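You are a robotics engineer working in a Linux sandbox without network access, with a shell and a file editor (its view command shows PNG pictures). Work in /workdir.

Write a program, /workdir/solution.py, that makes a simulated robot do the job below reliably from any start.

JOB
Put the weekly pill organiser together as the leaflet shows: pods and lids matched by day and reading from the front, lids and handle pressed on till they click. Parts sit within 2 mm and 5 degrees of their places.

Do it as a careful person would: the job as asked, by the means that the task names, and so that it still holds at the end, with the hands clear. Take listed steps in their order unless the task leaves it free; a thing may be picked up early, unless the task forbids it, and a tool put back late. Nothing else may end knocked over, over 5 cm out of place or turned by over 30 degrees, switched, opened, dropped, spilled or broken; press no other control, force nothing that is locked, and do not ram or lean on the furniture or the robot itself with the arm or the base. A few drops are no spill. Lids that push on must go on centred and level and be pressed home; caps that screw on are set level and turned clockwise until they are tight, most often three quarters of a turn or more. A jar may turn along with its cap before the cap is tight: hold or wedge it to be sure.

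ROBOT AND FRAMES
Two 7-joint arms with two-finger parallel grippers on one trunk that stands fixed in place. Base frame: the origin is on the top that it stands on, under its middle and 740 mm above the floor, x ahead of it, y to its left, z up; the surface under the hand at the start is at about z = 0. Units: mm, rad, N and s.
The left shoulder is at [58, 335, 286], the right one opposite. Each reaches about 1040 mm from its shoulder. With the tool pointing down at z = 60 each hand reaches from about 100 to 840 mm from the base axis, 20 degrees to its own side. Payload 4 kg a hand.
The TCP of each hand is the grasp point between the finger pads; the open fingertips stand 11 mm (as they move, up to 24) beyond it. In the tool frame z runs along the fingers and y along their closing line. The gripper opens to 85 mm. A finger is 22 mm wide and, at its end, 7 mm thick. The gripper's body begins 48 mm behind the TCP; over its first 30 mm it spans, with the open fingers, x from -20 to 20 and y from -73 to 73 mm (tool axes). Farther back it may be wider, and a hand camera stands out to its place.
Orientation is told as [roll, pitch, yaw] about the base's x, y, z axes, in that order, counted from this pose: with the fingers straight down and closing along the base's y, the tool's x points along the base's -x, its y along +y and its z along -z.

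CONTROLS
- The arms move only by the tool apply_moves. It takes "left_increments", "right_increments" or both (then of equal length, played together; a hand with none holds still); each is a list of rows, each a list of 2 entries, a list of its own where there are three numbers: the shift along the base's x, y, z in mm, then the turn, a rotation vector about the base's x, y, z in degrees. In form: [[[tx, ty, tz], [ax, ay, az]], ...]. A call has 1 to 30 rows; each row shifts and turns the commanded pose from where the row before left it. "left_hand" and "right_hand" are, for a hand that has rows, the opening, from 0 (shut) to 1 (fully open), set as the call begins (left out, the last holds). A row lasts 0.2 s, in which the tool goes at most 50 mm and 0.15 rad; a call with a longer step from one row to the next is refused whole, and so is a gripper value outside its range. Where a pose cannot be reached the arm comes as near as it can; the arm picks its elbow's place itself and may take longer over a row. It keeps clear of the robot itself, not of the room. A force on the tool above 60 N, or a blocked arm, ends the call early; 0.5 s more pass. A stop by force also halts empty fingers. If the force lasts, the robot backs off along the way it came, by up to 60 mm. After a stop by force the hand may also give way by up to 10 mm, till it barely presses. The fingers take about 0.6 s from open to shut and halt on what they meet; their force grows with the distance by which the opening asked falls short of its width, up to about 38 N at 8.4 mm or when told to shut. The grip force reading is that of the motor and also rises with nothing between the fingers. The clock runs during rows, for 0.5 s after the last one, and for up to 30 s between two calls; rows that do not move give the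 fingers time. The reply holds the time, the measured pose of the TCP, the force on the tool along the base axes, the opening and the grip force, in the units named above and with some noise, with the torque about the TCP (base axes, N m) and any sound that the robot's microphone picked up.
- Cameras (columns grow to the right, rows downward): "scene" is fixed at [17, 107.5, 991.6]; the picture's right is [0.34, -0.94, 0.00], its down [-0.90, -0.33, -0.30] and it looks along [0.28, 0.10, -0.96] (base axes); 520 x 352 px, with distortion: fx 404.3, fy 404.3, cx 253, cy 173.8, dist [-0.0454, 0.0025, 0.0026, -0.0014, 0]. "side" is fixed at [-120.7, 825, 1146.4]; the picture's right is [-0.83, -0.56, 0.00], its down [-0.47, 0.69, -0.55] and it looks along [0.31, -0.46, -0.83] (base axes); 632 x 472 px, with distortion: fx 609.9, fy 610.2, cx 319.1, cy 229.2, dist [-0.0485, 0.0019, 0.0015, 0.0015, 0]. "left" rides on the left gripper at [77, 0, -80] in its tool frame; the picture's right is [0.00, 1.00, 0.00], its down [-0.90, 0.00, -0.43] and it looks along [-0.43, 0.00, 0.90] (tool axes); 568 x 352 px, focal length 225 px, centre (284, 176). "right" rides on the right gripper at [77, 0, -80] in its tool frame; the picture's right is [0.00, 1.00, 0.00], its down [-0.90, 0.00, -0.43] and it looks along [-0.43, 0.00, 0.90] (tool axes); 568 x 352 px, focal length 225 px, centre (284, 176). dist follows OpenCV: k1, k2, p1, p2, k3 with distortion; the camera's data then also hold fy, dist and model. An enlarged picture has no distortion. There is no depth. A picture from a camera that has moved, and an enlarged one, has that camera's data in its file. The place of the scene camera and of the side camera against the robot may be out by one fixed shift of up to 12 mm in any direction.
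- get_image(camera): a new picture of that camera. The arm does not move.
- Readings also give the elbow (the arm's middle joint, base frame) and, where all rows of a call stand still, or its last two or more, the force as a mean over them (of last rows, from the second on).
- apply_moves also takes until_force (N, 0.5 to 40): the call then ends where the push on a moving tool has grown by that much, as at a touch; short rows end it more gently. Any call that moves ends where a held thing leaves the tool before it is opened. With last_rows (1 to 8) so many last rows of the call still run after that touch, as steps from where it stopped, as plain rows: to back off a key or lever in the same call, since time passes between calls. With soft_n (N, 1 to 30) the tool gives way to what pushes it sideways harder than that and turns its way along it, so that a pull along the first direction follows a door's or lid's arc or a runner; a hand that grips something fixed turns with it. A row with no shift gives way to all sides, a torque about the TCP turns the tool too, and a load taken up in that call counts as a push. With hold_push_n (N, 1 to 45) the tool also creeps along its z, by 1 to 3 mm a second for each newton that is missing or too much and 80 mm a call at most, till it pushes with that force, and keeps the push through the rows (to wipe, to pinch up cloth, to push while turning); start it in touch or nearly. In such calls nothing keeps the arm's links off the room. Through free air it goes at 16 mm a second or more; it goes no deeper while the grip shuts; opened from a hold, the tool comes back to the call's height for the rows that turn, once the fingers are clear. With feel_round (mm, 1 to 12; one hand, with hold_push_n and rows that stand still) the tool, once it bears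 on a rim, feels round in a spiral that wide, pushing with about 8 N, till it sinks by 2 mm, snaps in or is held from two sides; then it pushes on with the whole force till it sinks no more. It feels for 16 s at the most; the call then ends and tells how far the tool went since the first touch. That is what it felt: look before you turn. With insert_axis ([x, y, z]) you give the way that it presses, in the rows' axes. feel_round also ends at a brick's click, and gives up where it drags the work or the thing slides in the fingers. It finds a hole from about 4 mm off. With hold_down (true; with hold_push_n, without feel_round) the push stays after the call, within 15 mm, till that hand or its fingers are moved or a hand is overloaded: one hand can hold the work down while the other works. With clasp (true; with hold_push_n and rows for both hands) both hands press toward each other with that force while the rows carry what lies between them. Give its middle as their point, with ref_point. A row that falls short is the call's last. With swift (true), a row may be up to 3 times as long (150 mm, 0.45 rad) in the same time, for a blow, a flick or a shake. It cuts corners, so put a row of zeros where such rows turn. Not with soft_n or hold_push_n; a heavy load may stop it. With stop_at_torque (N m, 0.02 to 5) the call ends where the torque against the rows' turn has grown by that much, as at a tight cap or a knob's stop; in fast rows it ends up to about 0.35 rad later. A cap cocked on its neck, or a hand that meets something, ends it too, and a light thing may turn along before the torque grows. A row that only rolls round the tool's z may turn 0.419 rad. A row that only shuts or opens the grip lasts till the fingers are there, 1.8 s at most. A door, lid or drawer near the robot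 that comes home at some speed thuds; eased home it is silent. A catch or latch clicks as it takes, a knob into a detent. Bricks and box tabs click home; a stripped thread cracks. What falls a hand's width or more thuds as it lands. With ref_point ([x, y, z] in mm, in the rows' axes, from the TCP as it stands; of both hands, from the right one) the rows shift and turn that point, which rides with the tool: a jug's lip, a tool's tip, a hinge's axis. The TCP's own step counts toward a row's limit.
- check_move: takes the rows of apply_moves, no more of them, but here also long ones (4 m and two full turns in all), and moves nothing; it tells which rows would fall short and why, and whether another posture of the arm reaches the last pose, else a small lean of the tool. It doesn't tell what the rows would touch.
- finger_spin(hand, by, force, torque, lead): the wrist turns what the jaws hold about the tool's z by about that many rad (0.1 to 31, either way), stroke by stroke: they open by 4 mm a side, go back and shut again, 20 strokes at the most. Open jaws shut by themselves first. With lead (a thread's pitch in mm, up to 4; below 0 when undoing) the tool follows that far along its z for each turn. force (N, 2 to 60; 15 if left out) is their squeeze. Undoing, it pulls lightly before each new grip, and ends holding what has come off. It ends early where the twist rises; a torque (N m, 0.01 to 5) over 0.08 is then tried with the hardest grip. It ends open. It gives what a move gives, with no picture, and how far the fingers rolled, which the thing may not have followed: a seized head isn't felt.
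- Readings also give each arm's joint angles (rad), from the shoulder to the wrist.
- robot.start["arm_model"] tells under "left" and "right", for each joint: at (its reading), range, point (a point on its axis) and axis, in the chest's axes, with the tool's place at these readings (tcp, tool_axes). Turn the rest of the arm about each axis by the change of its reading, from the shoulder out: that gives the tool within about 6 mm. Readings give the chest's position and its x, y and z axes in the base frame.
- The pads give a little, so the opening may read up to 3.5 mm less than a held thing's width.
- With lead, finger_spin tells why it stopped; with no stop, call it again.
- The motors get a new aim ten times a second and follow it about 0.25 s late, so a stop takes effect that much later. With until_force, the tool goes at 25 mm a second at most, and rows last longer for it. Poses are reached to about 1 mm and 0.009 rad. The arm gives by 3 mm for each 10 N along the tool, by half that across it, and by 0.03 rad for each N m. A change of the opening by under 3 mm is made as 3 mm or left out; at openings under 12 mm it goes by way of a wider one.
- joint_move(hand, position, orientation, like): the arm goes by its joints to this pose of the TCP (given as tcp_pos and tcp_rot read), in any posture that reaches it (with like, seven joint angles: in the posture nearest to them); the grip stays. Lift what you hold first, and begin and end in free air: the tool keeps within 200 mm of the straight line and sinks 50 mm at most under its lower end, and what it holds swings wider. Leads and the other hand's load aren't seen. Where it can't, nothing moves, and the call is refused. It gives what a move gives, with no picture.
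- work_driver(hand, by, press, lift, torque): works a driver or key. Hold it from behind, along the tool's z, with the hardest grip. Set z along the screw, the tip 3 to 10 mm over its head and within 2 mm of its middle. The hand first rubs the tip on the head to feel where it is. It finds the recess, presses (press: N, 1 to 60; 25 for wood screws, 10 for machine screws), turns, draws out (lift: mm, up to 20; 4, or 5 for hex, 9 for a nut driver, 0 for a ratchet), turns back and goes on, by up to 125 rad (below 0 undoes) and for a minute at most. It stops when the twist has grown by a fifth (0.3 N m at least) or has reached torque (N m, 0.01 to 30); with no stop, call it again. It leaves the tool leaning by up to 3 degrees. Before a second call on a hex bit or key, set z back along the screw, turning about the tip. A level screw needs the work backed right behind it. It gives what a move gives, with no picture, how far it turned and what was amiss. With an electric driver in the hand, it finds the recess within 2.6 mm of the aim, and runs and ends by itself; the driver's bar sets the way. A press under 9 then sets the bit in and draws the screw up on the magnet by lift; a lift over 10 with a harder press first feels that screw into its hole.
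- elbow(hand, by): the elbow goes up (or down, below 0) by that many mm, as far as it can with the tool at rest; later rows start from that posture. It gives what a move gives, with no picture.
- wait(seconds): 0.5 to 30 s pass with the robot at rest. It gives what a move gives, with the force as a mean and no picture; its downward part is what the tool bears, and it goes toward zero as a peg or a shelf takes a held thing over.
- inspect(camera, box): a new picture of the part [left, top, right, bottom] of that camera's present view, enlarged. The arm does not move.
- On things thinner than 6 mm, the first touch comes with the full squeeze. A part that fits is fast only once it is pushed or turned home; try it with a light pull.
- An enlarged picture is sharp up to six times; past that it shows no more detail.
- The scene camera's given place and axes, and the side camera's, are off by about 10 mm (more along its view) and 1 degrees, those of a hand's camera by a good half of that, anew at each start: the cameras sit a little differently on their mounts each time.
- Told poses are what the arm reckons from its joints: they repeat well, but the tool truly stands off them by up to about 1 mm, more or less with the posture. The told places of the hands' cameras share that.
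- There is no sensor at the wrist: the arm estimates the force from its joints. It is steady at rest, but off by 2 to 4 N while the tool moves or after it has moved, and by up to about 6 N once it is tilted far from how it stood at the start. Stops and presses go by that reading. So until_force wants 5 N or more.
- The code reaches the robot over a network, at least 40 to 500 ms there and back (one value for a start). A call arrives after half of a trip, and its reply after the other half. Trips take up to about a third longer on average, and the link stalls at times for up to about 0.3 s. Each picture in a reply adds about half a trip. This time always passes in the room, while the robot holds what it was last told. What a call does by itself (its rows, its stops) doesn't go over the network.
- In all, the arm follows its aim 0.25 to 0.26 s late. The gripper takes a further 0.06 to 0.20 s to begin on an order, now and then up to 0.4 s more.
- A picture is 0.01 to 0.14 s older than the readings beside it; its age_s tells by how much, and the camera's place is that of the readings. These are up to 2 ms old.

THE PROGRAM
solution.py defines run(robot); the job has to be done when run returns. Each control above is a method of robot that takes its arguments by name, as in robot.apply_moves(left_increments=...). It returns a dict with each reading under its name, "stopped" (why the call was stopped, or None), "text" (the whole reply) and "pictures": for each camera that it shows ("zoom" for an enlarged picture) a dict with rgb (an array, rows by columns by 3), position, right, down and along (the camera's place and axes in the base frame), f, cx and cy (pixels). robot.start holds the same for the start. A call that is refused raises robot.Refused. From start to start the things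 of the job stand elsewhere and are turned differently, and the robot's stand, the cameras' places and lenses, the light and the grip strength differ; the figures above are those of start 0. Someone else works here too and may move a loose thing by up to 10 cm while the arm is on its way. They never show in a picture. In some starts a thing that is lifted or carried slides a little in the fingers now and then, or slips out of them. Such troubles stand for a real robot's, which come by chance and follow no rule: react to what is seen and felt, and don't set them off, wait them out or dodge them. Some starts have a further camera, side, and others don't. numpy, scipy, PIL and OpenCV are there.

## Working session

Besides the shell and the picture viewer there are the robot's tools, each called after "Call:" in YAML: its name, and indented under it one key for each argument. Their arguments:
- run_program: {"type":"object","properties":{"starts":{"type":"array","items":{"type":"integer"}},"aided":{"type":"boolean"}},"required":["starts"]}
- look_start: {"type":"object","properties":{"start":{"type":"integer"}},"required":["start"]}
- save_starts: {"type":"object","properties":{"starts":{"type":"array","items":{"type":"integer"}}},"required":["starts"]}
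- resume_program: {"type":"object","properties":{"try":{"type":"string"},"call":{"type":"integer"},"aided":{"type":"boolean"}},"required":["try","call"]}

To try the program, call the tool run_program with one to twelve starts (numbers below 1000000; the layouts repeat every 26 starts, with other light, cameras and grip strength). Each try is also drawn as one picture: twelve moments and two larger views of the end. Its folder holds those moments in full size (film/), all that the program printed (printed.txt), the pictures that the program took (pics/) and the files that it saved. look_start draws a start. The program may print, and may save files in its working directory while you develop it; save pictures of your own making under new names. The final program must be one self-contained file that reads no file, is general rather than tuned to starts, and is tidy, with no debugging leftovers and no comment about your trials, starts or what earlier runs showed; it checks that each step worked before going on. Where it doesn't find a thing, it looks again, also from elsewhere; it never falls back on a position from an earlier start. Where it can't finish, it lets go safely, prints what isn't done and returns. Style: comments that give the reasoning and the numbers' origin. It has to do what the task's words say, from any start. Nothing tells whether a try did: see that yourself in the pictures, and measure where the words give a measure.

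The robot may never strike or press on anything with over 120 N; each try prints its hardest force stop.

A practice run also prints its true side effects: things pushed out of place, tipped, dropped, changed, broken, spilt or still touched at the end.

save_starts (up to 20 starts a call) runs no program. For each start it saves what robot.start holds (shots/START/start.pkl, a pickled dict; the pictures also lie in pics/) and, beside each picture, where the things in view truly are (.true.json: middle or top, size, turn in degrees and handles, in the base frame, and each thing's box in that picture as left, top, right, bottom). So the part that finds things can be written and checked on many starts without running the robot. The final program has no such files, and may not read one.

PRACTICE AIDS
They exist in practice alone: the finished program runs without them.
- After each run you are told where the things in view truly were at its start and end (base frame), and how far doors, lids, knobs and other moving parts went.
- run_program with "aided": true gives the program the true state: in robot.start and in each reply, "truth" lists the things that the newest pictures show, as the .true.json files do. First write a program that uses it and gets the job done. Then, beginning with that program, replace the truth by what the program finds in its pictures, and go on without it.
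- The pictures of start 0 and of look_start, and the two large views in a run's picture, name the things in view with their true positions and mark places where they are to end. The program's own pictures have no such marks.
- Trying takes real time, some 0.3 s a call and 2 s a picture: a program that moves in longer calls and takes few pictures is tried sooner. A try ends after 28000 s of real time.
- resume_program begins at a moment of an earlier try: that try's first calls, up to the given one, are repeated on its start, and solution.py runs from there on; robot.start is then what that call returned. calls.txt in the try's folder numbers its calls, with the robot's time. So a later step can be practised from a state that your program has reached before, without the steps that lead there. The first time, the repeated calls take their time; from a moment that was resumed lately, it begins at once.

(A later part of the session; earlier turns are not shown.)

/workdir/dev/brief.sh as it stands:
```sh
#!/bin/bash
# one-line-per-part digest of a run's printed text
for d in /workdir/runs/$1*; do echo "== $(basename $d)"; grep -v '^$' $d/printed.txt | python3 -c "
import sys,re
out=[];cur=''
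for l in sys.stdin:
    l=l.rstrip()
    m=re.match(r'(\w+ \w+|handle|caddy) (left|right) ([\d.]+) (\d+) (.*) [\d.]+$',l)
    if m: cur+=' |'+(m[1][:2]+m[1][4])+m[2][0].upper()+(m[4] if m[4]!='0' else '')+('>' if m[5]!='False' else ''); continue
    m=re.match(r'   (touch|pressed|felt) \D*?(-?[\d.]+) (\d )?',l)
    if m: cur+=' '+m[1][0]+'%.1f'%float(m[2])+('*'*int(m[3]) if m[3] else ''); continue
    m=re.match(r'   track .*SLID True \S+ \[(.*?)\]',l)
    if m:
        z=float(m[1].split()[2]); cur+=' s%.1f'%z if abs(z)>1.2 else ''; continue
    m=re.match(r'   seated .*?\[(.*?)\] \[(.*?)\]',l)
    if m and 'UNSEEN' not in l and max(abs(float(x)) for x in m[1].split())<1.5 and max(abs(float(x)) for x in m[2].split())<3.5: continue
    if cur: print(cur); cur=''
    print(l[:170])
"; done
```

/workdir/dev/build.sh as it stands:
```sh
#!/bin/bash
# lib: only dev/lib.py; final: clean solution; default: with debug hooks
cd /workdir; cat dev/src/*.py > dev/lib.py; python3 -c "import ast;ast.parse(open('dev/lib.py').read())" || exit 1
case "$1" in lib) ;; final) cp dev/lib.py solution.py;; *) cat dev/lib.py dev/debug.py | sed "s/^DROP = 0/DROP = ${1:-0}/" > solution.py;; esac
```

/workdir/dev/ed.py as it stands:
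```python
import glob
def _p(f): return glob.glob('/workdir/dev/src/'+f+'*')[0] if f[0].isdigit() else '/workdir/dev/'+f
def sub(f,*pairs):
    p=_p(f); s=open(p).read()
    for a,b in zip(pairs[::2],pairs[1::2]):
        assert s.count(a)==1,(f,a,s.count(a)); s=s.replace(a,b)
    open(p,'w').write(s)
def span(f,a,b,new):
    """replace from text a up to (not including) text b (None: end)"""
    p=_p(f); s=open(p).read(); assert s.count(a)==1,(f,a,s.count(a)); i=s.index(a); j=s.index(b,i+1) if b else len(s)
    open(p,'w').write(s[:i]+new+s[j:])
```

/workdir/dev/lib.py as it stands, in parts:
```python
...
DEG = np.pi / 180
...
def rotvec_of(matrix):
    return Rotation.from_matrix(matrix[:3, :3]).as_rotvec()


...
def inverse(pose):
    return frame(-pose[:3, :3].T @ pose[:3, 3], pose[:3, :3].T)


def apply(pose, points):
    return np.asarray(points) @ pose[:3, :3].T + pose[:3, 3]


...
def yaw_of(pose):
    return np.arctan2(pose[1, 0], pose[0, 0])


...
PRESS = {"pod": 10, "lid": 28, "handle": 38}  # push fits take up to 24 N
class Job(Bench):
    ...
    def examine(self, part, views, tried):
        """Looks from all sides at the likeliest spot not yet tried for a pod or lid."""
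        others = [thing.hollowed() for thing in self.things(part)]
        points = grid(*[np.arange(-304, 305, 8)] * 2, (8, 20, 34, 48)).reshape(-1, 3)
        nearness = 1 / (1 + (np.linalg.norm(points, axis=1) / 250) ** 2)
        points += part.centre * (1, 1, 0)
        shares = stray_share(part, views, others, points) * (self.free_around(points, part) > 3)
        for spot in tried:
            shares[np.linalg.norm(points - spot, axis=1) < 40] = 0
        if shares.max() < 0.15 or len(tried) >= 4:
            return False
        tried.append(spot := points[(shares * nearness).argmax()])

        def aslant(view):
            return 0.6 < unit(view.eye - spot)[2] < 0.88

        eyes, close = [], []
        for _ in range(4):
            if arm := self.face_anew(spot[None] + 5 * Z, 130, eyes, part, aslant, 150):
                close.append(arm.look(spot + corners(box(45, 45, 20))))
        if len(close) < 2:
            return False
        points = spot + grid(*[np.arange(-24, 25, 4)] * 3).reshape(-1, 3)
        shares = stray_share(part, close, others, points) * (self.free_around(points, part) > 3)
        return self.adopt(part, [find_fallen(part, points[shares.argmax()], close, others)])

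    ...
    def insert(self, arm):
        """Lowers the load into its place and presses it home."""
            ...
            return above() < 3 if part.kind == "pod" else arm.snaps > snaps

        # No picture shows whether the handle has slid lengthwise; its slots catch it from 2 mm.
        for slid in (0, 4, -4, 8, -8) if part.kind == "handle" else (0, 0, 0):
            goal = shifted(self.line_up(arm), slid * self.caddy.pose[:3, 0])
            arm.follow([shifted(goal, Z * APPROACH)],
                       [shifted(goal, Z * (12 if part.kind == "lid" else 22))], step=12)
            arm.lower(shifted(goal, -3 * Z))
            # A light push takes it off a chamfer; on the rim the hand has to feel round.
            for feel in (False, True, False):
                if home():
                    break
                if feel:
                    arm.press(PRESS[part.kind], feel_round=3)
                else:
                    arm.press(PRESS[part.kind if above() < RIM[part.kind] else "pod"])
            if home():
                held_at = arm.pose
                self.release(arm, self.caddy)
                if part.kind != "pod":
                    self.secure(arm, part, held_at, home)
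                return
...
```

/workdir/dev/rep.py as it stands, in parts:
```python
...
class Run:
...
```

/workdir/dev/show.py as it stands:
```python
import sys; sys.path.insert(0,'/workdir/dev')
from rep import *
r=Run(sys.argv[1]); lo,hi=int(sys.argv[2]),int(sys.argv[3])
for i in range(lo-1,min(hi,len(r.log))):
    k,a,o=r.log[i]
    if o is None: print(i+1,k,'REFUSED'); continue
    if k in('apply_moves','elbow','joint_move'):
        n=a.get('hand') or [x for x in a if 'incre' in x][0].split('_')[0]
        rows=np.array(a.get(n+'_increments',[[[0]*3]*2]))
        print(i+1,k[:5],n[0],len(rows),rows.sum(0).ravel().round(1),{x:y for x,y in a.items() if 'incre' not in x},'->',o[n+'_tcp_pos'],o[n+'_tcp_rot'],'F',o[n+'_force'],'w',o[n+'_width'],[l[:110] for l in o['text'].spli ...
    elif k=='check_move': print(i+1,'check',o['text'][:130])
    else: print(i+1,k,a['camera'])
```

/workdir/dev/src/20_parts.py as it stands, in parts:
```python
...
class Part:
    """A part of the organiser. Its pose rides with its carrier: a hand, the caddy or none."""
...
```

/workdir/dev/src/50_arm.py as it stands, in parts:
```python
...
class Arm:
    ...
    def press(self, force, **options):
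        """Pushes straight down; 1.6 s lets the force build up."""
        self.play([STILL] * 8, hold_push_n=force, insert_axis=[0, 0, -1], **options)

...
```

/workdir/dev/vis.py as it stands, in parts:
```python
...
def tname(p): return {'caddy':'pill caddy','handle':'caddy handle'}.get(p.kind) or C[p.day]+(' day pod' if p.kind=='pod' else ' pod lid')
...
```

Call:
run_program:
  starts: [54,55,58,53,56,57,71,72]
  aided: true

```text
start 54: the program ran to its end; ended at 88 s after 58 calls; force stops 0; side effects: none; picture: runs/018_start54/film.png
truly, at the start (base frame, mm): pill caddy middle [262.0, 182.0, 9.0], turned -89.0 degrees; red day pod middle [139.0, 472.0, 14.0], turned -124.0 degrees; orange day pod middle [493.0, 489.0, 14.0], turned -99.0 degrees; yellow day pod middle [165.0, 329.0, 14.0], turned -110.0 degrees; green day pod middle [234.0, 488.0, 14.0], turned -107.0 degrees; blue day pod middle [310.0, 541.0, 14.0], turned -59.0 degrees; purple day pod middle [233.0, 424.0, 14.0], turned -113.0 degrees; pink day pod middle [415.0, 453.0, 14.0], turned -83.0 degrees; red pod lid middle [320.0, -73.0, 7.0], turned -102.0 degrees; orange pod lid middle [412.0, 20.0, 7.0], turned -74.0 degrees; yellow pod lid middle [162.0, 14.0, 7.0], turned -83.0 degrees; green pod lid middle [340.0, -6.0, 7.0], turned -74.0 degrees; blue pod lid middle [485.0, -101.0, 7.0], turned -89.0 degrees; purple pod lid middle [310.0, -137.0, 7.0], turned -97.0 degrees; pink pod lid middle [235.0, -42.0, 7.0], turned -106.0 degrees; caddy handle middle [398.0, 235.0, 32.0], turned -61.0 degrees
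truly, at the end (base frame, mm): pill caddy middle [262.0, 182.0, 9.0], turned -89.0 degrees; red day pod middle [139.0, 472.0, 14.0], turned -124.0 degrees; orange day pod middle [493.0, 489.0, 14.0], turned -99.0 degrees; yellow day pod middle [165.0, 329.0, 14.0], turned -110.0 degrees; green day pod middle [234.0, 488.0, 14.0], turned -107.0 degrees; blue day pod middle [310.0, 541.0, 14.0], turned -59.0 degrees; purple day pod middle [233.0, 424.0, 14.0], turned -113.0 degrees; pink day pod middle [415.0, 453.0, 14.0], turned -83.0 degrees; red pod lid middle [320.0, -73.0, 7.0], turned -102.0 degrees; orange pod lid middle [412.0, 20.0, 7.0], turned -74.0 degrees; yellow pod lid middle [162.0, 14.0, 7.0], turned -83.0 degrees; green pod lid middle [340.0, -6.0, 7.0], turned -74.0 degrees; blue pod lid middle [485.0, -101.0, 7.0], turned -89.0 degrees; purple pod lid middle [310.0, -137.0, 7.0], turned -97.0 degrees; pink pod lid middle [235.0, -42.0, 7.0], turned -106.0 degrees; caddy handle middle [398.0, 235.0, 32.0], turned -61.0 degrees

start 55: the program ran to its end; ended at 100 s after 57 calls; force stops 0; side effects: none; picture: runs/018_start55/film.png
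truly, at the start (base frame, mm): pill caddy middle [173.0, 118.0, 9.0], turned -4.0 degrees; red day pod middle [177.0, 358.0, 14.0], turned -79.0 degrees; orange day pod middle [443.0, 361.0, 14.0], turned -71.0 degrees; yellow day pod middle [71.0, 227.0, 14.0], turned -95.0 degrees; green day pod middle [274.0, 402.0, 14.0], turned 146.0 degrees; blue day pod middle [352.0, 392.0, 14.0], turned -86.0 degrees; purple day pod middle [315.0, 238.0, 14.0], turned -95.0 degrees; pink day pod middle [311.0, 293.0, 14.0], turned -82.0 degrees; red pod lid middle [289.0, -213.0, 7.0], turned -85.0 degrees; orange pod lid middle [262.0, -31.0, 7.0], turned -110.0 degrees; yellow pod lid middle [119.0, -38.0, 7.0], turned -118.0 degrees; green pod lid middle [345.0, -48.0, 7.0], turned -119.0 degrees; blue pod lid middle [351.0, -117.0, 7.0], turned -84.0 degrees; purple pod lid middle [429.0, -187.0, 7.0], turned -125.0 degrees; pink pod lid middle [140.0, -210.0, 7.0], turned -57.0 degrees; caddy handle middle [411.0, 77.0, 32.0], turned -93.0 degrees
truly, at the end (base frame, mm): pill caddy middle [173.0, 118.0, 9.0], turned -4.0 degrees; red day pod middle [177.0, 358.0, 14.0], turned -79.0 degrees; orange day pod middle [443.0, 361.0, 14.0], turned -71.0 degrees; yellow day pod middle [71.0, 227.0, 14.0], turned -95.0 degrees; green day pod middle [274.0, 402.0, 14.0], turned 146.0 degrees; blue day pod middle [352.0, 392.0, 14.0], turned -86.0 degrees; purple day pod middle [315.0, 238.0, 14.0], turned -95.0 degrees; pink day pod middle [311.0, 293.0, 14.0], turned -82.0 degrees; red pod lid middle [289.0, -213.0, 7.0], turned -85.0 degrees; orange pod lid middle [262.0, -31.0, 7.0], turned -110.0 degrees; yellow pod lid middle [119.0, -38.0, 7.0], turned -118.0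 degrees; green pod lid middle [345.0, -48.0, 7.0], turned -119.0 degrees; blue pod lid middle [351.0, -117.0, 7.0], turned -84.0 degrees; purple pod lid middle [429.0, -187.0, 7.0], turned -125.0 degrees; pink pod lid middle [140.0, -210.0, 7.0], turned -57.0 degrees; caddy handle middle [411.0, 77.0, 32.0], turned -93.0 degrees

start 58: the program ran to its end; ended at 86 s after 54 calls; force stops 0; side effects: none; picture: runs/018_start58/film.png
truly, at the start (base frame, mm): pill caddy middle [154.0, 117.0, 9.0], turned 90.0 degrees; red day pod middle [138.0, 411.0, 14.0], turned -88.0 degrees; orange day pod middle [530.0, 467.0, 14.0], turned -63.0 degrees; yellow day pod middle [255.0, 370.0, 14.0], turned -77.0 degrees; green day pod middle [278.0, 498.0, 14.0], turned -68.0 degrees; blue day pod middle [352.0, 512.0, 14.0], turned -61.0 degrees; purple day pod middle [307.0, 278.0, 14.0], turned -120.0 degrees; pink day pod middle [392.0, 439.0, 14.0], turned 7.0 degrees; red pod lid middle [325.0, -95.0, 7.0], turned 96.0 degrees; orange pod lid middle [341.0, 121.0, 7.0], turned -80.0 degrees; yellow pod lid middle [357.0, 49.0, 7.0], turned -79.0 degrees; green pod lid middle [240.0, 8.0, 7.0], turned -109.0 degrees; blue pod lid middle [451.0, -12.0, 7.0], turned -68.0 degrees; purple pod lid middle [472.0, -83.0, 7.0], turned -59.0 degrees; pink pod lid middle [172.0, -101.0, 7.0], turned -117.0 degrees; caddy handle middle [447.0, 187.0, 32.0], turned -102.0 degrees
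truly, at the end (base frame, mm): pill caddy middle [154.0, 117.0, 9.0], turned 90.0 degrees; red day pod middle [138.0, 411.0, 14.0], turned -88.0 degrees; orange day pod middle [530.0, 467.0, 14.0], turned -63.0 degrees; yellow day pod middle [255.0, 370.0, 14.0], turned -77.0 degrees; green day pod middle [278.0, 498.0, 14.0], turned -68.0 degrees; blue day pod middle [352.0, 512.0, 14.0], turned -61.0 degrees; purple day pod middle [307.0, 278.0, 14.0], turned -120.0 degrees; pink day pod middle [392.0, 439.0, 14.0], turned 7.0 degrees; red pod lid middle [325.0, -95.0, 7.0], turned 96.0 degrees; orange pod lid middle [341.0, 121.0, 7.0], turned -80.0 degrees; yellow pod lid middle [357.0, 49.0, 7.0], turned -79.0 degrees; green pod lid middle [240.0, 8.0, 7.0], turned -109.0 degrees; blue pod lid middle [451.0, -12.0, 7.0], turned -68.0 degrees; purple pod lid middle [472.0, -83.0, 7.0], turned -59.0 degrees; pink pod lid middle [172.0, -101.0, 7.0], turned -117.0 degrees; caddy handle middle [447.0, 187.0, 32.0], turned -102.0 degrees

start 53: the program ran to its end; ended at 114 s after 63 calls; force stops 0; side effects: none; picture: runs/018_start53/film.png
truly, at the start (base frame, mm): pill caddy middle [215.0, -55.0, 9.0], turned 170.0 degrees; red day pod middle [188.0, 294.0, 14.0], turned -148.0 degrees; orange day pod middle [480.0, 233.0, 14.0], turned 37.0 degrees; yellow day pod middle [136.0, 154.0, 14.0], turned -59.0 degrees; green day pod middle [270.0, 285.0, 14.0], turned -93.0 degrees; blue day pod middle [363.0, 338.0, 14.0], turned -66.0 degrees; purple day pod middle [226.0, 101.0, 14.0], turned -118.0 degrees; pink day pod middle [294.0, 198.0, 14.0], turned -71.0 degrees; red pod lid middle [328.0, -285.0, 7.0], turned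 -114.0 degrees; orange pod lid middle [425.0, -171.0, 7.0], turned -72.0 degrees; yellow pod lid middle [138.0, -164.0, 7.0], turned -90.0 degrees; green pod lid middle [235.0, -175.0, 7.0], turned -53.0 degrees; blue pod lid middle [518.0, -236.0, 7.0], turned -71.0 degrees; purple pod lid middle [418.0, -269.0, 7.0], turned -92.0 degrees; pink pod lid middle [246.0, -314.0, 7.0], turned 0.0 degrees; caddy handle middle [409.0, 15.0, 32.0], turned -94.0 degrees
truly, at the end (base frame, mm): pill caddy middle [215.0, -55.0, 9.0], turned 170.0 degrees; red day pod middle [188.0, 294.0, 14.0], turned -148.0 degrees; orange day pod middle [480.0, 233.0, 14.0], turned 37.0 degrees; yellow day pod middle [136.0, 154.0, 14.0], turned -59.0 degrees; green day pod middle [270.0, 285.0, 14.0], turned -93.0 degrees; blue day pod middle [363.0, 338.0, 14.0], turned -66.0 degrees; purple day pod middle [226.0, 101.0, 14.0], turned -118.0 degrees; pink day pod middle [294.0, 198.0, 14.0], turned -71.0 degrees; red pod lid middle [328.0, -285.0, 7.0], turned -114.0 degrees; orange pod lid middle [425.0, -171.0, 7.0], turned -72.0 degrees; yellow pod lid middle [138.0, -164.0, 7.0], turned -90.0 degrees; green pod lid middle [235.0, -175.0, 7.0], turned -53.0 degrees; blue pod lid middle [518.0, -236.0, 7.0], turned -71.0 degrees; purple pod lid middle [418.0, -269.0, 7.0], turned -92.0 degrees; pink pod lid middle [246.0, -314.0, 7.0], turned 0.0 degrees; caddy handle middle [409.0, 15.0, 32.0], turned -94.0 degrees

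start 56: the program ran to its end; ended at 95 s after 55 calls; force stops 0; side effects: none; picture: runs/018_start56/film.png
truly, at the start (base frame, mm): pill caddy middle [254.0, 97.0, 9.0], turned -101.0 degrees; red day pod middle [157.0, 304.0, 14.0], turned -93.0 degrees; orange day pod middle [514.0, 366.0, 14.0], turned -78.0 degrees; yellow day pod middle [244.0, 346.0, 14.0], turned -134.0 degrees; green day pod middle [270.0, 426.0, 14.0], turned 64.0 degrees; blue day pod middle [421.0, 409.0, 14.0], turned -71.0 degrees; purple day pod middle [315.0, 339.0, 14.0], turned -94.0 degrees; pink day pod middle [370.0, 280.0, 14.0], turned -90.0 degrees; red pod lid middle [328.0, -193.0, 7.0], turned -98.0 degrees; orange pod lid middle [477.0, -12.0, 7.0], turned -83.0 degrees; yellow pod lid middle [231.0, -99.0, 7.0], turned -111.0 degrees; green pod lid middle [374.0, -131.0, 7.0], turned -85.0 degrees; blue pod lid middle [533.0, -149.0, 7.0], turned -81.0 degrees; purple pod lid middle [443.0, -124.0, 7.0], turned 98.0 degrees; pink pod lid middle [149.0, -175.0, 7.0], turned 58.0 degrees; caddy handle middle [406.0, 97.0, 32.0], turned -83.0 degrees
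truly, at the end (base frame, mm): pill caddy middle [254.0, 97.0, 9.0], turned -101.0 degrees; red day pod middle [157.0, 304.0, 14.0], turned -93.0 degrees; orange day pod middle [514.0, 366.0, 14.0], turned -78.0 degrees; yellow day pod middle [244.0, 346.0, 14.0], turned -134.0 degrees; green day pod middle [270.0, 426.0, 14.0], turned 64.0 degrees; blue day pod middle [421.0, 409.0, 14.0], turned -71.0 degrees; purple day pod middle [315.0, 339.0, 14.0], turned -94.0 degrees; pink day pod middle [370.0, 280.0, 14.0], turned -90.0 degrees; red pod lid middle [328.0, -193.0, 7.0], turned -98.0 degrees; orange pod lid middle [477.0, -12.0, 7.0], turned -83.0 degrees; yellow pod lid middle [231.0, -99.0, 7.0], turned -111.0 degrees; green pod lid middle [374.0, -131.0, 7.0], turned -85.0 degrees; blue pod lid middle [533.0, -149.0, 7.0], turned -81.0 degrees; purple pod lid middle [443.0, -124.0, 7.0], turned 98.0 degrees; pink pod lid middle [149.0, -175.0, 7.0], turned 58.0 degrees; caddy handle middle [406.0, 97.0, 32.0], turned -83.0 degrees

start 57: the program ran to its end; ended at 91 s after 57 calls; force stops 0; side effects: none; picture: runs/018_start57/film.png
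truly, at the start (base frame, mm): pill caddy middle [232.0, 1.0, 9.0], turned -97.0 degrees; red day pod middle [122.0, 214.0, 14.0], turned -51.0 degrees; orange day pod middle [502.0, 284.0, 14.0], turned 66.0 degrees; yellow day pod middle [241.0, 203.0, 14.0], turned -88.0 degrees; green day pod middle [296.0, 310.0, 14.0], turned -132.0 degrees; blue day pod middle [407.0, 304.0, 14.0], turned -81.0 degrees; purple day pod middle [310.0, 200.0, 14.0], turned -170.0 degrees; pink day pod middle [413.0, 220.0, 14.0], turned -113.0 degrees; red pod lid middle [320.0, -264.0, 7.0], turned -99.0 degrees; orange pod lid middle [412.0, -213.0, 7.0], turned -92.0 degrees; yellow pod lid middle [124.0, -137.0, 7.0], turned -101.0 degrees; green pod lid middle [247.0, -196.0, 7.0], turned -96.0 degrees; blue pod lid middle [544.0, -258.0, 7.0], turned -20.0 degrees; purple pod lid middle [460.0, -283.0, 7.0], turned -119.0 degrees; pink pod lid middle [201.0, -314.0, 7.0], turned -73.0 degrees; caddy handle middle [406.0, -29.0, 32.0], turned -103.0 degrees
truly, at the end (base frame, mm): pill caddy middle [232.0, 1.0, 9.0], turned -97.0 degrees; red day pod middle [122.0, 214.0, 14.0], turned -51.0 degrees; orange day pod middle [502.0, 284.0, 14.0], turned 66.0 degrees; yellow day pod middle [241.0, 203.0, 14.0], turned -88.0 degrees; green day pod middle [296.0, 310.0, 14.0], turned -132.0 degrees; blue day pod middle [407.0, 304.0, 14.0], turned -81.0 degrees; purple day pod middle [310.0, 200.0, 14.0], turned -170.0 degrees; pink day pod middle [413.0, 220.0, 14.0], turned -113.0 degrees; red pod lid middle [320.0, -264.0, 7.0], turned -99.0 degrees; orange pod lid middle [412.0, -213.0, 7.0], turned -92.0 degrees; yellow pod lid middle [124.0, -137.0, 7.0], turned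 -101.0 degrees; green pod lid middle [247.0, -196.0, 7.0], turned -96.0 degrees; blue pod lid middle [544.0, -258.0, 7.0], turned -20.0 degrees; purple pod lid middle [460.0, -283.0, 7.0], turned -119.0 degrees; pink pod lid middle [201.0, -314.0, 7.0], turned -73.0 degrees; caddy handle middle [406.0, -29.0, 32.0], turned -103.0 degrees

start 71: the program ran to its end; ended at 123 s after 60 calls; force stops 0; side effects: none; picture: runs/018_start71/film.png
truly, at the start (base frame, mm): pill caddy middle [323.0, -54.0, 9.0], turned -99.0 degrees; red day pod middle [138.0, 245.0, 14.0], turned 158.0 degrees; orange day pod middle [497.0, 203.0, 14.0], turned -121.0 degrees; yellow day pod middle [223.0, 141.0, 14.0], turned -60.0 degrees; green day pod middle [260.0, 236.0, 14.0], turned -77.0 degrees; blue day pod middle [349.0, 255.0, 14.0], turned -96.0 degrees; purple day pod middle [325.0, 180.0, 14.0], turned -96.0 degrees; pink day pod middle [400.0, 136.0, 14.0], turned -79.0 degrees; red pod lid middle [273.0, -376.0, 7.0], turned -91.0 degrees; orange pod lid middle [481.0, -186.0, 7.0], turned -21.0 degrees; yellow pod lid middle [163.0, -271.0, 7.0], turned -102.0 degrees; green pod lid middle [202.0, -172.0, 7.0], turned -70.0 degrees; blue pod lid middle [483.0, -272.0, 7.0], turned 76.0 degrees; purple pod lid middle [344.0, -266.0, 7.0], turned -64.0 degrees; pink pod lid middle [169.0, -335.0, 7.0], turned -94.0 degrees; caddy handle middle [424.0, -70.0, 32.0], turned -93.0 degrees
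truly, at the end (base frame, mm): pill caddy middle [323.0, -54.0, 9.0], turned -99.0 degrees; red day pod middle [138.0, 245.0, 14.0], turned 158.0 degrees; orange day pod middle [497.0, 203.0, 14.0], turned -121.0 degrees; yellow day pod middle [223.0, 141.0, 14.0], turned -60.0 degrees; green day pod middle [260.0, 236.0, 14.0], turned -77.0 degrees; blue day pod middle [349.0, 255.0, 14.0], turned -96.0 degrees; purple day pod middle [325.0, 180.0, 14.0], turned -96.0 degrees; pink day pod middle [400.0, 136.0, 14.0], turned -79.0 degrees; red pod lid middle [273.0, -376.0, 7.0], turned -91.0 degrees; orange pod lid middle [481.0, -186.0, 7.0], turned -21.0 degrees; yellow pod lid middle [163.0, -271.0, 7.0], turned -102.0 degrees; green pod lid middle [202.0, -172.0, 7.0], turned -70.0 degrees; blue pod lid middle [483.0, -272.0, 7.0], turned 76.0 degrees; purple pod lid middle [344.0, -266.0, 7.0], turned -64.0 degrees; pink pod lid middle [169.0, -335.0, 7.0], turned -94.0 degrees; caddy handle middle [424.0, -70.0, 32.0], turned -93.0 degrees

start 72: the program ran to its end; ended at 95 s after 56 calls; force stops 0; side effects: none; picture: runs/018_start72/film.png
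truly, at the start (base frame, mm): pill caddy middle [171.0, 159.0, 9.0], turned 175.0 degrees; red day pod middle [166.0, 314.0, 14.0], turned -96.0 degrees; orange day pod middle [505.0, 391.0, 14.0], turned -131.0 degrees; yellow day pod middle [143.0, 254.0, 14.0], turned -116.0 degrees; green day pod middle [267.0, 409.0, 14.0], turned -115.0 degrees; blue day pod middle [352.0, 372.0, 14.0], turned -100.0 degrees; purple day pod middle [281.0, 304.0, 14.0], turned -109.0 degrees; pink day pod middle [460.0, 262.0, 14.0], turned -121.0 degrees; red pod lid middle [333.0, -200.0, 7.0], turned -120.0 degrees; orange pod lid middle [478.0, 6.0, 7.0], turned -104.0 degrees; yellow pod lid middle [119.0, -6.0, 7.0], turned -76.0 degrees; green pod lid middle [206.0, 13.0, 7.0], turned -76.0 degrees; blue pod lid middle [490.0, -163.0, 7.0], turned -69.0 degrees; purple pod lid middle [302.0, -39.0, 7.0], turned -101.0 degrees; pink pod lid middle [144.0, -163.0, 7.0], turned -75.0 degrees; caddy handle middle [418.0, 72.0, 32.0], turned -87.0 degrees
truly, at the end (base frame, mm): pill caddy middle [171.0, 159.0, 9.0], turned 175.0 degrees; red day pod middle [166.0, 314.0, 14.0], turned -96.0 degrees; orange day pod middle [505.0, 391.0, 14.0], turned -131.0 degrees; yellow day pod middle [143.0, 254.0, 14.0], turned -116.0 degrees; green day pod middle [267.0, 409.0, 14.0], turned -115.0 degrees; blue day pod middle [352.0, 372.0, 14.0], turned -100.0 degrees; purple day pod middle [281.0, 304.0, 14.0], turned -109.0 degrees; pink day pod middle [460.0, 262.0, 14.0], turned -121.0 degrees; red pod lid middle [333.0, -200.0, 7.0], turned -120.0 degrees; orange pod lid middle [478.0, 6.0, 7.0], turned -104.0 degrees; yellow pod lid middle [119.0, -6.0, 7.0], turned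 -76.0 degrees; green pod lid middle [206.0, 13.0, 7.0], turned -76.0 degrees; blue pod lid middle [490.0, -163.0, 7.0], turned -69.0 degrees; purple pod lid middle [302.0, -39.0, 7.0], turned -101.0 degrees; pink pod lid middle [144.0, -163.0, 7.0], turned -75.0 degrees; caddy handle middle [418.0, 72.0, 32.0], turned -87.0 degrees
```

```bash
cd /workdir/dev; grep -v '^$' ../runs/018_start54/printed.txt | tail -14 | cut -c1-150
```

```text
  File "solution.py", line 2219, in _s
    _sv(self)
    ~~~^^^^^^
  File "solution.py", line 1689, in survey
    any(self.gauge(arm, self.parts[-1]) for arm in list(self.arms))
    ~~~^^^^^^^^^^^^^^^^^^^^^^^^^^^^^^^^^^^^^^^^^^^^^^^^^^^^^^^^^^^^
  File "solution.py", line 1689, in <genexpr>
    any(self.gauge(arm, self.parts[-1]) for arm in list(self.arms))
        ~~~~~~~~~~^^^^^^^^^^^^^^^^^^^^^
  File "solution.py", line 1746, in gauge
    for height in (170, 210) * handle.stands:
                  ~~~~~~~~~~~^~~~~~~~~~~~~~~
TypeError: can't multiply sequence by non-int of type 'numpy.bool'
END {'check_move': 17, 'apply_moves': 18, 'joint_move': 3, 'get_image': 16, 'elbow': 4} cpu 15
```

```bash
cd /workdir/dev; cat > /tmp/e.py <<'EOF'
from ed import *
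sub('70','for height in (170, 210) * handle.stands:','for height in (170, 210) if handle.stands else ():')
EOF
PYTHONPATH=. python3 /tmp/e.py; ./build.sh 0.4
```

```text
(no output)
```

Call:
run_program:
  starts: [54,55]
  aided: true

```text
start 54: the program ran to its end; ended at 1243 s after 970 calls; force stops 0; side effects: none; picture: runs/019_start54/film.png
truly, at the start (base frame, mm): pill caddy middle [262.0, 182.0, 9.0], turned -89.0 degrees; red day pod middle [139.0, 472.0, 14.0], turned -124.0 degrees; orange day pod middle [493.0, 489.0, 14.0], turned -99.0 degrees; yellow day pod middle [165.0, 329.0, 14.0], turned -110.0 degrees; green day pod middle [234.0, 488.0, 14.0], turned -107.0 degrees; blue day pod middle [310.0, 541.0, 14.0], turned -59.0 degrees; purple day pod middle [233.0, 424.0, 14.0], turned -113.0 degrees; pink day pod middle [415.0, 453.0, 14.0], turned -83.0 degrees; red pod lid middle [320.0, -73.0, 7.0], turned -102.0 degrees; orange pod lid middle [412.0, 20.0, 7.0], turned -74.0 degrees; yellow pod lid middle [162.0, 14.0, 7.0], turned -83.0 degrees; green pod lid middle [340.0, -6.0, 7.0], turned -74.0 degrees; blue pod lid middle [485.0, -101.0, 7.0], turned -89.0 degrees; purple pod lid middle [310.0, -137.0, 7.0], turned -97.0 degrees; pink pod lid middle [235.0, -42.0, 7.0], turned -106.0 degrees; caddy handle middle [398.0, 235.0, 32.0], turned -61.0 degrees
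truly, at the end (base frame, mm): pill caddy middle [239.0, 225.0, 9.0], turned -90.0 degrees; red day pod middle [245.0, 334.0, 19.0], turned -90.0 degrees; orange day pod middle [245.0, 298.0, 19.0], turned -90.0 degrees; yellow day pod middle [245.0, 262.0, 19.0], turned -90.0 degrees; green day pod middle [245.0, 226.0, 19.0], turned -90.0 degrees; blue day pod middle [245.0, 190.0, 19.0], turned -89.0 degrees; purple day pod middle [246.0, 154.0, 19.0], turned -89.0 degrees; pink day pod middle [246.0, 117.0, 19.0], turned -90.0 degrees; red pod lid middle [245.0, 334.0, 35.0], turned -90.0 degrees; orange pod lid middle [245.0, 298.0, 35.0], turned -90.0 degrees; yellow pod lid middle [245.0, 262.0, 35.0], turned -90.0 degrees; green pod lid middle [246.0, 226.0, 36.0], turned -90.0 degrees; blue pod lid middle [245.0, 190.0, 35.0], turned -89.0 degrees; purple pod lid middle [246.0, 154.0, 35.0], turned -89.0 degrees; pink pod lid middle [246.0, 117.0, 35.0], turned -90.0 degrees; caddy handle middle [245.0, 226.0, 37.0], turned -90.0 degrees

start 55: the program ran to its end; ended at 1470 s after 900 calls; force stops 0; side effects: none; picture: runs/019_start55/film.png
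truly, at the start (base frame, mm): pill caddy middle [173.0, 118.0, 9.0], turned -4.0 degrees; red day pod middle [177.0, 358.0, 14.0], turned -79.0 degrees; orange day pod middle [443.0, 361.0, 14.0], turned -71.0 degrees; yellow day pod middle [71.0, 227.0, 14.0], turned -95.0 degrees; green day pod middle [274.0, 402.0, 14.0], turned 146.0 degrees; blue day pod middle [352.0, 392.0, 14.0], turned -86.0 degrees; purple day pod middle [315.0, 238.0, 14.0], turned -95.0 degrees; pink day pod middle [311.0, 293.0, 14.0], turned -82.0 degrees; red pod lid middle [289.0, -213.0, 7.0], turned -85.0 degrees; orange pod lid middle [262.0, -31.0, 7.0], turned -110.0 degrees; yellow pod lid middle [119.0, -38.0, 7.0], turned -118.0 degrees; green pod lid middle [345.0, -48.0, 7.0], turned -119.0 degrees; blue pod lid middle [351.0, -117.0, 7.0], turned -84.0 degrees; purple pod lid middle [429.0, -187.0, 7.0], turned -125.0 degrees; pink pod lid middle [140.0, -210.0, 7.0], turned -57.0 degrees; caddy handle middle [411.0, 77.0, 32.0], turned -93.0 degrees
truly, at the end (base frame, mm): pill caddy middle [175.0, 119.0, 9.0], turned -4.0 degrees; red day pod middle [67.0, 132.0, 19.0], turned -4.0 degrees; orange day pod middle [103.0, 130.0, 19.0], turned -4.0 degrees; yellow day pod middle [139.0, 127.0, 19.0], turned -4.0 degrees; green day pod middle [175.0, 125.0, 19.0], turned -4.0 degrees; blue day pod middle [211.0, 122.0, 19.0], turned -3.0 degrees; purple day pod middle [247.0, 120.0, 19.0], turned -4.0 degrees; pink day pod middle [283.0, 117.0, 19.0], turned -4.0 degrees; red pod lid middle [67.0, 132.0, 35.0], turned -4.0 degrees; orange pod lid middle [103.0, 130.0, 35.0], turned -4.0 degrees; yellow pod lid middle [139.0, 127.0, 35.0], turned -3.0 degrees;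 green pod lid middle [175.0, 125.0, 35.0], turned -4.0 degrees; blue pod lid middle [211.0, 122.0, 35.0], turned -3.0 degrees; purple pod lid middle [247.0, 120.0, 35.0], turned -4.0 degrees; pink pod lid middle [283.0, 117.0, 35.0], turned -4.0 degrees; caddy handle middle [175.0, 125.0, 37.0], turned -4.0 degrees
```

```bash
cd /workdir/dev; ./brief.sh 019
```

```text
== 019_start54
survey 85 136.9 missing []
 |MOpL24>
MON pod: DROPPED for practice
   fallen 136 MON pod 1.08 [372. 195.  14.] up [-0. -0.  1.] [([372.0, 195.0, 14.0], 0)]
 |MOpR85> |MOpR t0.1 |TUpL>
TUE pod: DROPPED for practice
   fallen 236 TUE pod 1.04 [314. 179.  16.] up [1. 0. 0.] [([315.0, 178.0, 16.0], 90)]
 |TUpR100> |TUpR> |TUpR t0.1 |WEpR12> |WEpR t0.0 |THpR24
THU pod: DROPPED for practice
   fallen 404 THU pod 1.01 [303. 232.  15.] up [ 0. -0.  1.] [([303.0, 233.0, 14.0], 0)]
 |THpR t-0.1 |FRpL12 t-0.1 |SApR24 t0.2 |SUpL t0.1 |MOlR t0.8 p-0.6* |TUlR t1.0 p-0.2* |WElR
WED lid: DROPPED for practice
   fallen 601 WED lid 0.92 [241. 256.  39.] up [ 0.74 -0.54  0.4 ] [([241.0, 258.0, 39.0], 66)]
 |WElR524>
   track 630 WED lid False 0.33
   track 630 WED lid SLID False 0 [-0. -0. -0.] [ 0. -0.  0.]
   fallen 656 WED lid 1.04 [354. 129.   6.] up [-0. -0.  1.] [([354.0, 130.0, 7.0], 0)]
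 |WElR t0.4 p-1.0* |THlR t0.7
FAKE POP
 p10.3* |FRlR
FRI lid: DROPPED for practice
   fallen 745 FRI lid 1.02 [248. 125.  40.] up [0. 0. 1.] [([249.0, 127.0, 40.0], 0)]
 |FRlR> |FRlR t1.0 p-0.4* |SAlR t0.8 p-1.0* |SUlR
SUN lid: DROPPED for practice
   fallen 856 SUN lid 0.82 [286.   4.   7.] up [ 0. -0. -1.] [([286.0, 5.0, 7.0], 180)]
 |SUlL> |SUlL> |SUlL t0.5
FAKE POP
 p8.1* |halR t10.1 p7.2 f-1.9*
The organiser is together.
END {'check_move': 277, 'apply_moves': 493, 'joint_move': 12, 'get_image': 94, 'elbow': 12, 'inspect': 82} cpu 153
== 019_start55
survey 86 165.8 missing []
 |MOpR> |MOpR t-0.6 |TUpL> |TUpR s-3.6 t0.5 |WEpR24>
WED pod: the right hand has no clear way
 |WEpR45> |WEpR t-0.0 |THpR12> |THpR t-0.0 |FRpL t0.5 |SApL t0.2 |SUpL t0.2 |MOlR t0.2 p-1.3* |TUlR
TUE lid: DROPPED for practice
   fallen 465 TUE lid -0.15 [-123.  138.   38.] up [-0.6   0.7  -0.38] [([106.0, 133.0, 38.0], 65)]
   fallen 486 TUE lid -0.11 [-114.   87.   35.] up [-0.74  0.57 -0.37] [([106.0, 133.0, 38.0], 65)]
   fallen 507 TUE lid 0.93 [106. 130.  39.] up [0.69 0.58 0.43] [([106.0, 133.0, 38.0], 65)]
 |TUlR535>
   track 534 TUE lid SLID False 0 [2.43 0.02 0.74] [-0.    0.13  0.01]
   fallen 558 TUE lid 0.93 [308. 299.  25.] up [ 0. -1.  0.] [([308.0, 300.0, 25.0], 90)]
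 |TUlR> |TUlR t1.0 p-0.7* |WElR12> |WElR t1.1 p-0.6* |THlR>
THU lid: DROPPED for practice
   fallen 700 THU lid 0.98 [300. -19.   7.] up [0. 0. 1.] [([301.0, -17.0, 7.0], 0)]
 |THlR t0.5 p-1.0* |FRlR t1.3 p-0.2* |SAlR t0.6 p-1.0* |SUlL t1.3 p-0.6* |halR
handle: DROPPED for practice
 |halL> |halR t0.7
FAKE POP
 p14.7*
The organiser is together.
END {'check_move': 258, 'apply_moves': 448, 'joint_move': 26, 'get_image': 84, 'elbow': 16, 'inspect': 68} cpu 169
```

```bash
cd /workdir/dev; cat > hstat.py <<'EOF'
import sys; sys.path.insert(0,'/workdir/dev')
from rep import *
r=Run(sys.argv[1]); n0=int(sys.argv[2])
for e in r.ev:
    if e['n']>n0:
        d=inverse(e['before'])@e['after']; p=Part(e['kind'],e['day'])
        tr=[(t['centre'],t['yaw'],t['tilt']) for t in (r.log[e['n']-1][2].get('truth') or []) if t['name']==tname(p)]
        print(e['n'],e['kind'],round(e['score'],2),e['sizes'][2::2],d[:3,3],rotvec_of(d)/DEG, apply(e['after'],p.middle), round(yaw_of(e['after'])/DEG,1),tr)
EOF
python3 hstat.py 019_start54 935; python3 show.py 019_start54 960 966 | cut -c1-250
```

```text
951 handle 0.76 (0.7, 0) [ 0.   -0.21  2.87] [ 0.    0.   -0.14] [397.   235.95  34.05] -60.8 [([398.0, 235.0, 32.0], -61.0, 0)]
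954 handle 0.89 (0.7, 0) [ 0.   -0.76 -2.37] [ 0.    0.   -0.04] [397.19 234.05  31.68] -60.8 [([398.0, 235.0, 32.0], -61.0, 0)]
961 handle 0.76 (4, 0.02) [-0.01 -0.88 -2.71] [ 0.    0.01 -0.22] [243.42 227.23  75.1 ] -89.5 [([244.0, 228.0, 78.0], -89.0, 1)]
961 handle 0.76 (4, 0.02) [-0.05 -0.9   1.2 ] [ 0.    0.07 -0.22] [243.41 227.23  75.  ] -89.5 [([244.0, 228.0, 78.0], -89.0, 1)]
961 handle 0.76 (4, 0.02) [-0.16 -0.92  4.89] [ 0.    0.26 -0.24] [243.4  227.23  74.69] -89.5 [([244.0, 228.0, 78.0], -89.0, 1)]
961 handle 0.76 (4, 0.15) [-0.08 -0.9  -0.75] [ 0.    0.06 -0.22] [243.41 227.28  75.05] -89.5 [([244.0, 228.0, 78.0], -89.0, 1)]
961 handle 0.76 (0.3, 0.004) [ 0.04 -0.81 -0.2 ] [ 0.   -0.09 -0.19] [243.5  227.24  77.61] -89.5 [([244.0, 228.0, 78.0], -89.0, 1)]
961 caddy 0.94 (0.7, 0) [ 1.56  0.91 -0.18] [ 0.    0.   -0.13] [239.16 226.24   8.65] -89.7 [([239.0, 227.0, 9.0], -90.0, 0)]
960 apply r 10 [-152.9   -6.9    5.5    0.    -0.   -28.8] {} -> [244.4, 226.5, 118.0] [-0.002, 0.002, -1.558] F [-0.5, 1.5, 0.6] w 19.9 []
961 get_image right
962 apply r 5 [  1.7  -1.6 -18.    0.1   0.    0.1] {} -> [246.2, 224.6, 99.6] [-0.002, 0.002, -1.558] F [1.7, -0.4, 0.1] w 19.9 []
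963 apply r 9 [  0.   0. -25.   0.  -0.  -0.] {'until_force': 7} -> [246.4, 225.4, 87.9] [0.0, -0.005, -1.559] F [0.5, 1.3, -0.3] w 19.9 ['stopped in row 7 (right hand): the force on the tool changed by as much as was asked; the commanded pose now l'
964 apply r 5 [  0.    0.  -13.4   0.   -0.   -0. ] {'until_force': 7} -> [246.4, 225.5, 87.6] [0.0, -0.005, -1.559] F [0.0, 2.9, 0.8] w 19.9 ['stopped in row 3 (right hand): the force on the tool changed by as much as was asked; the commanded pose n
965 apply r 8 [0. 0. 0. 0. 0. 0.] {'hold_push_n': 10, 'insert_axis': [0, 0, -1]} -> [246.7, 226.9, 84.7] [0.004, -0.003, -1.559] F [0.2, 4.3, 10.1] w 19.9 []
966 apply r 8 [0. 0. 0. 0. 0. 0.] {'hold_push_n': 38, 'insert_axis': [0, 0, -1], 'feel_round': 3} -> [245.7, 222.2, 75.7] [-0.011, 0.141, -1.569] F [2.1, -3.3, 0.7] w 19.9 ['the right tool went since the first touch: [-1.0, -4.9, -8.6]', 'heard: snap
```

```bash
cd /workdir/dev; cat > /tmp/e.py <<'EOF'
from ed import *
sub('70','arm.press(PRESS[part.kind], feel_round=3)','arm.press(min(PRESS[part.kind], 18), feel_round=3)',
'''            # A light push takes it off a chamfer; on the rim the hand has to feel round.
''','''            # A light push takes it off a chamfer; on the rim the hand has to feel round.
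            # The full force waits till it is in: before that it would twist it in the pads.
''',
'np.linalg.norm(points, axis=1) / 250','np.linalg.norm(points, axis=1) / 150',
'axis=1) < 40] = 0','axis=1) < 55] = 0',
'len(tried) >= 4','len(tried) >= 5',
'points[(shares * nearness).argmax()]','points[(shares * nearness ** 2).argmax()]')
EOF
PYTHONPATH=. python3 /tmp/e.py; ./build.sh 0.45
```

```text
(no output)
```

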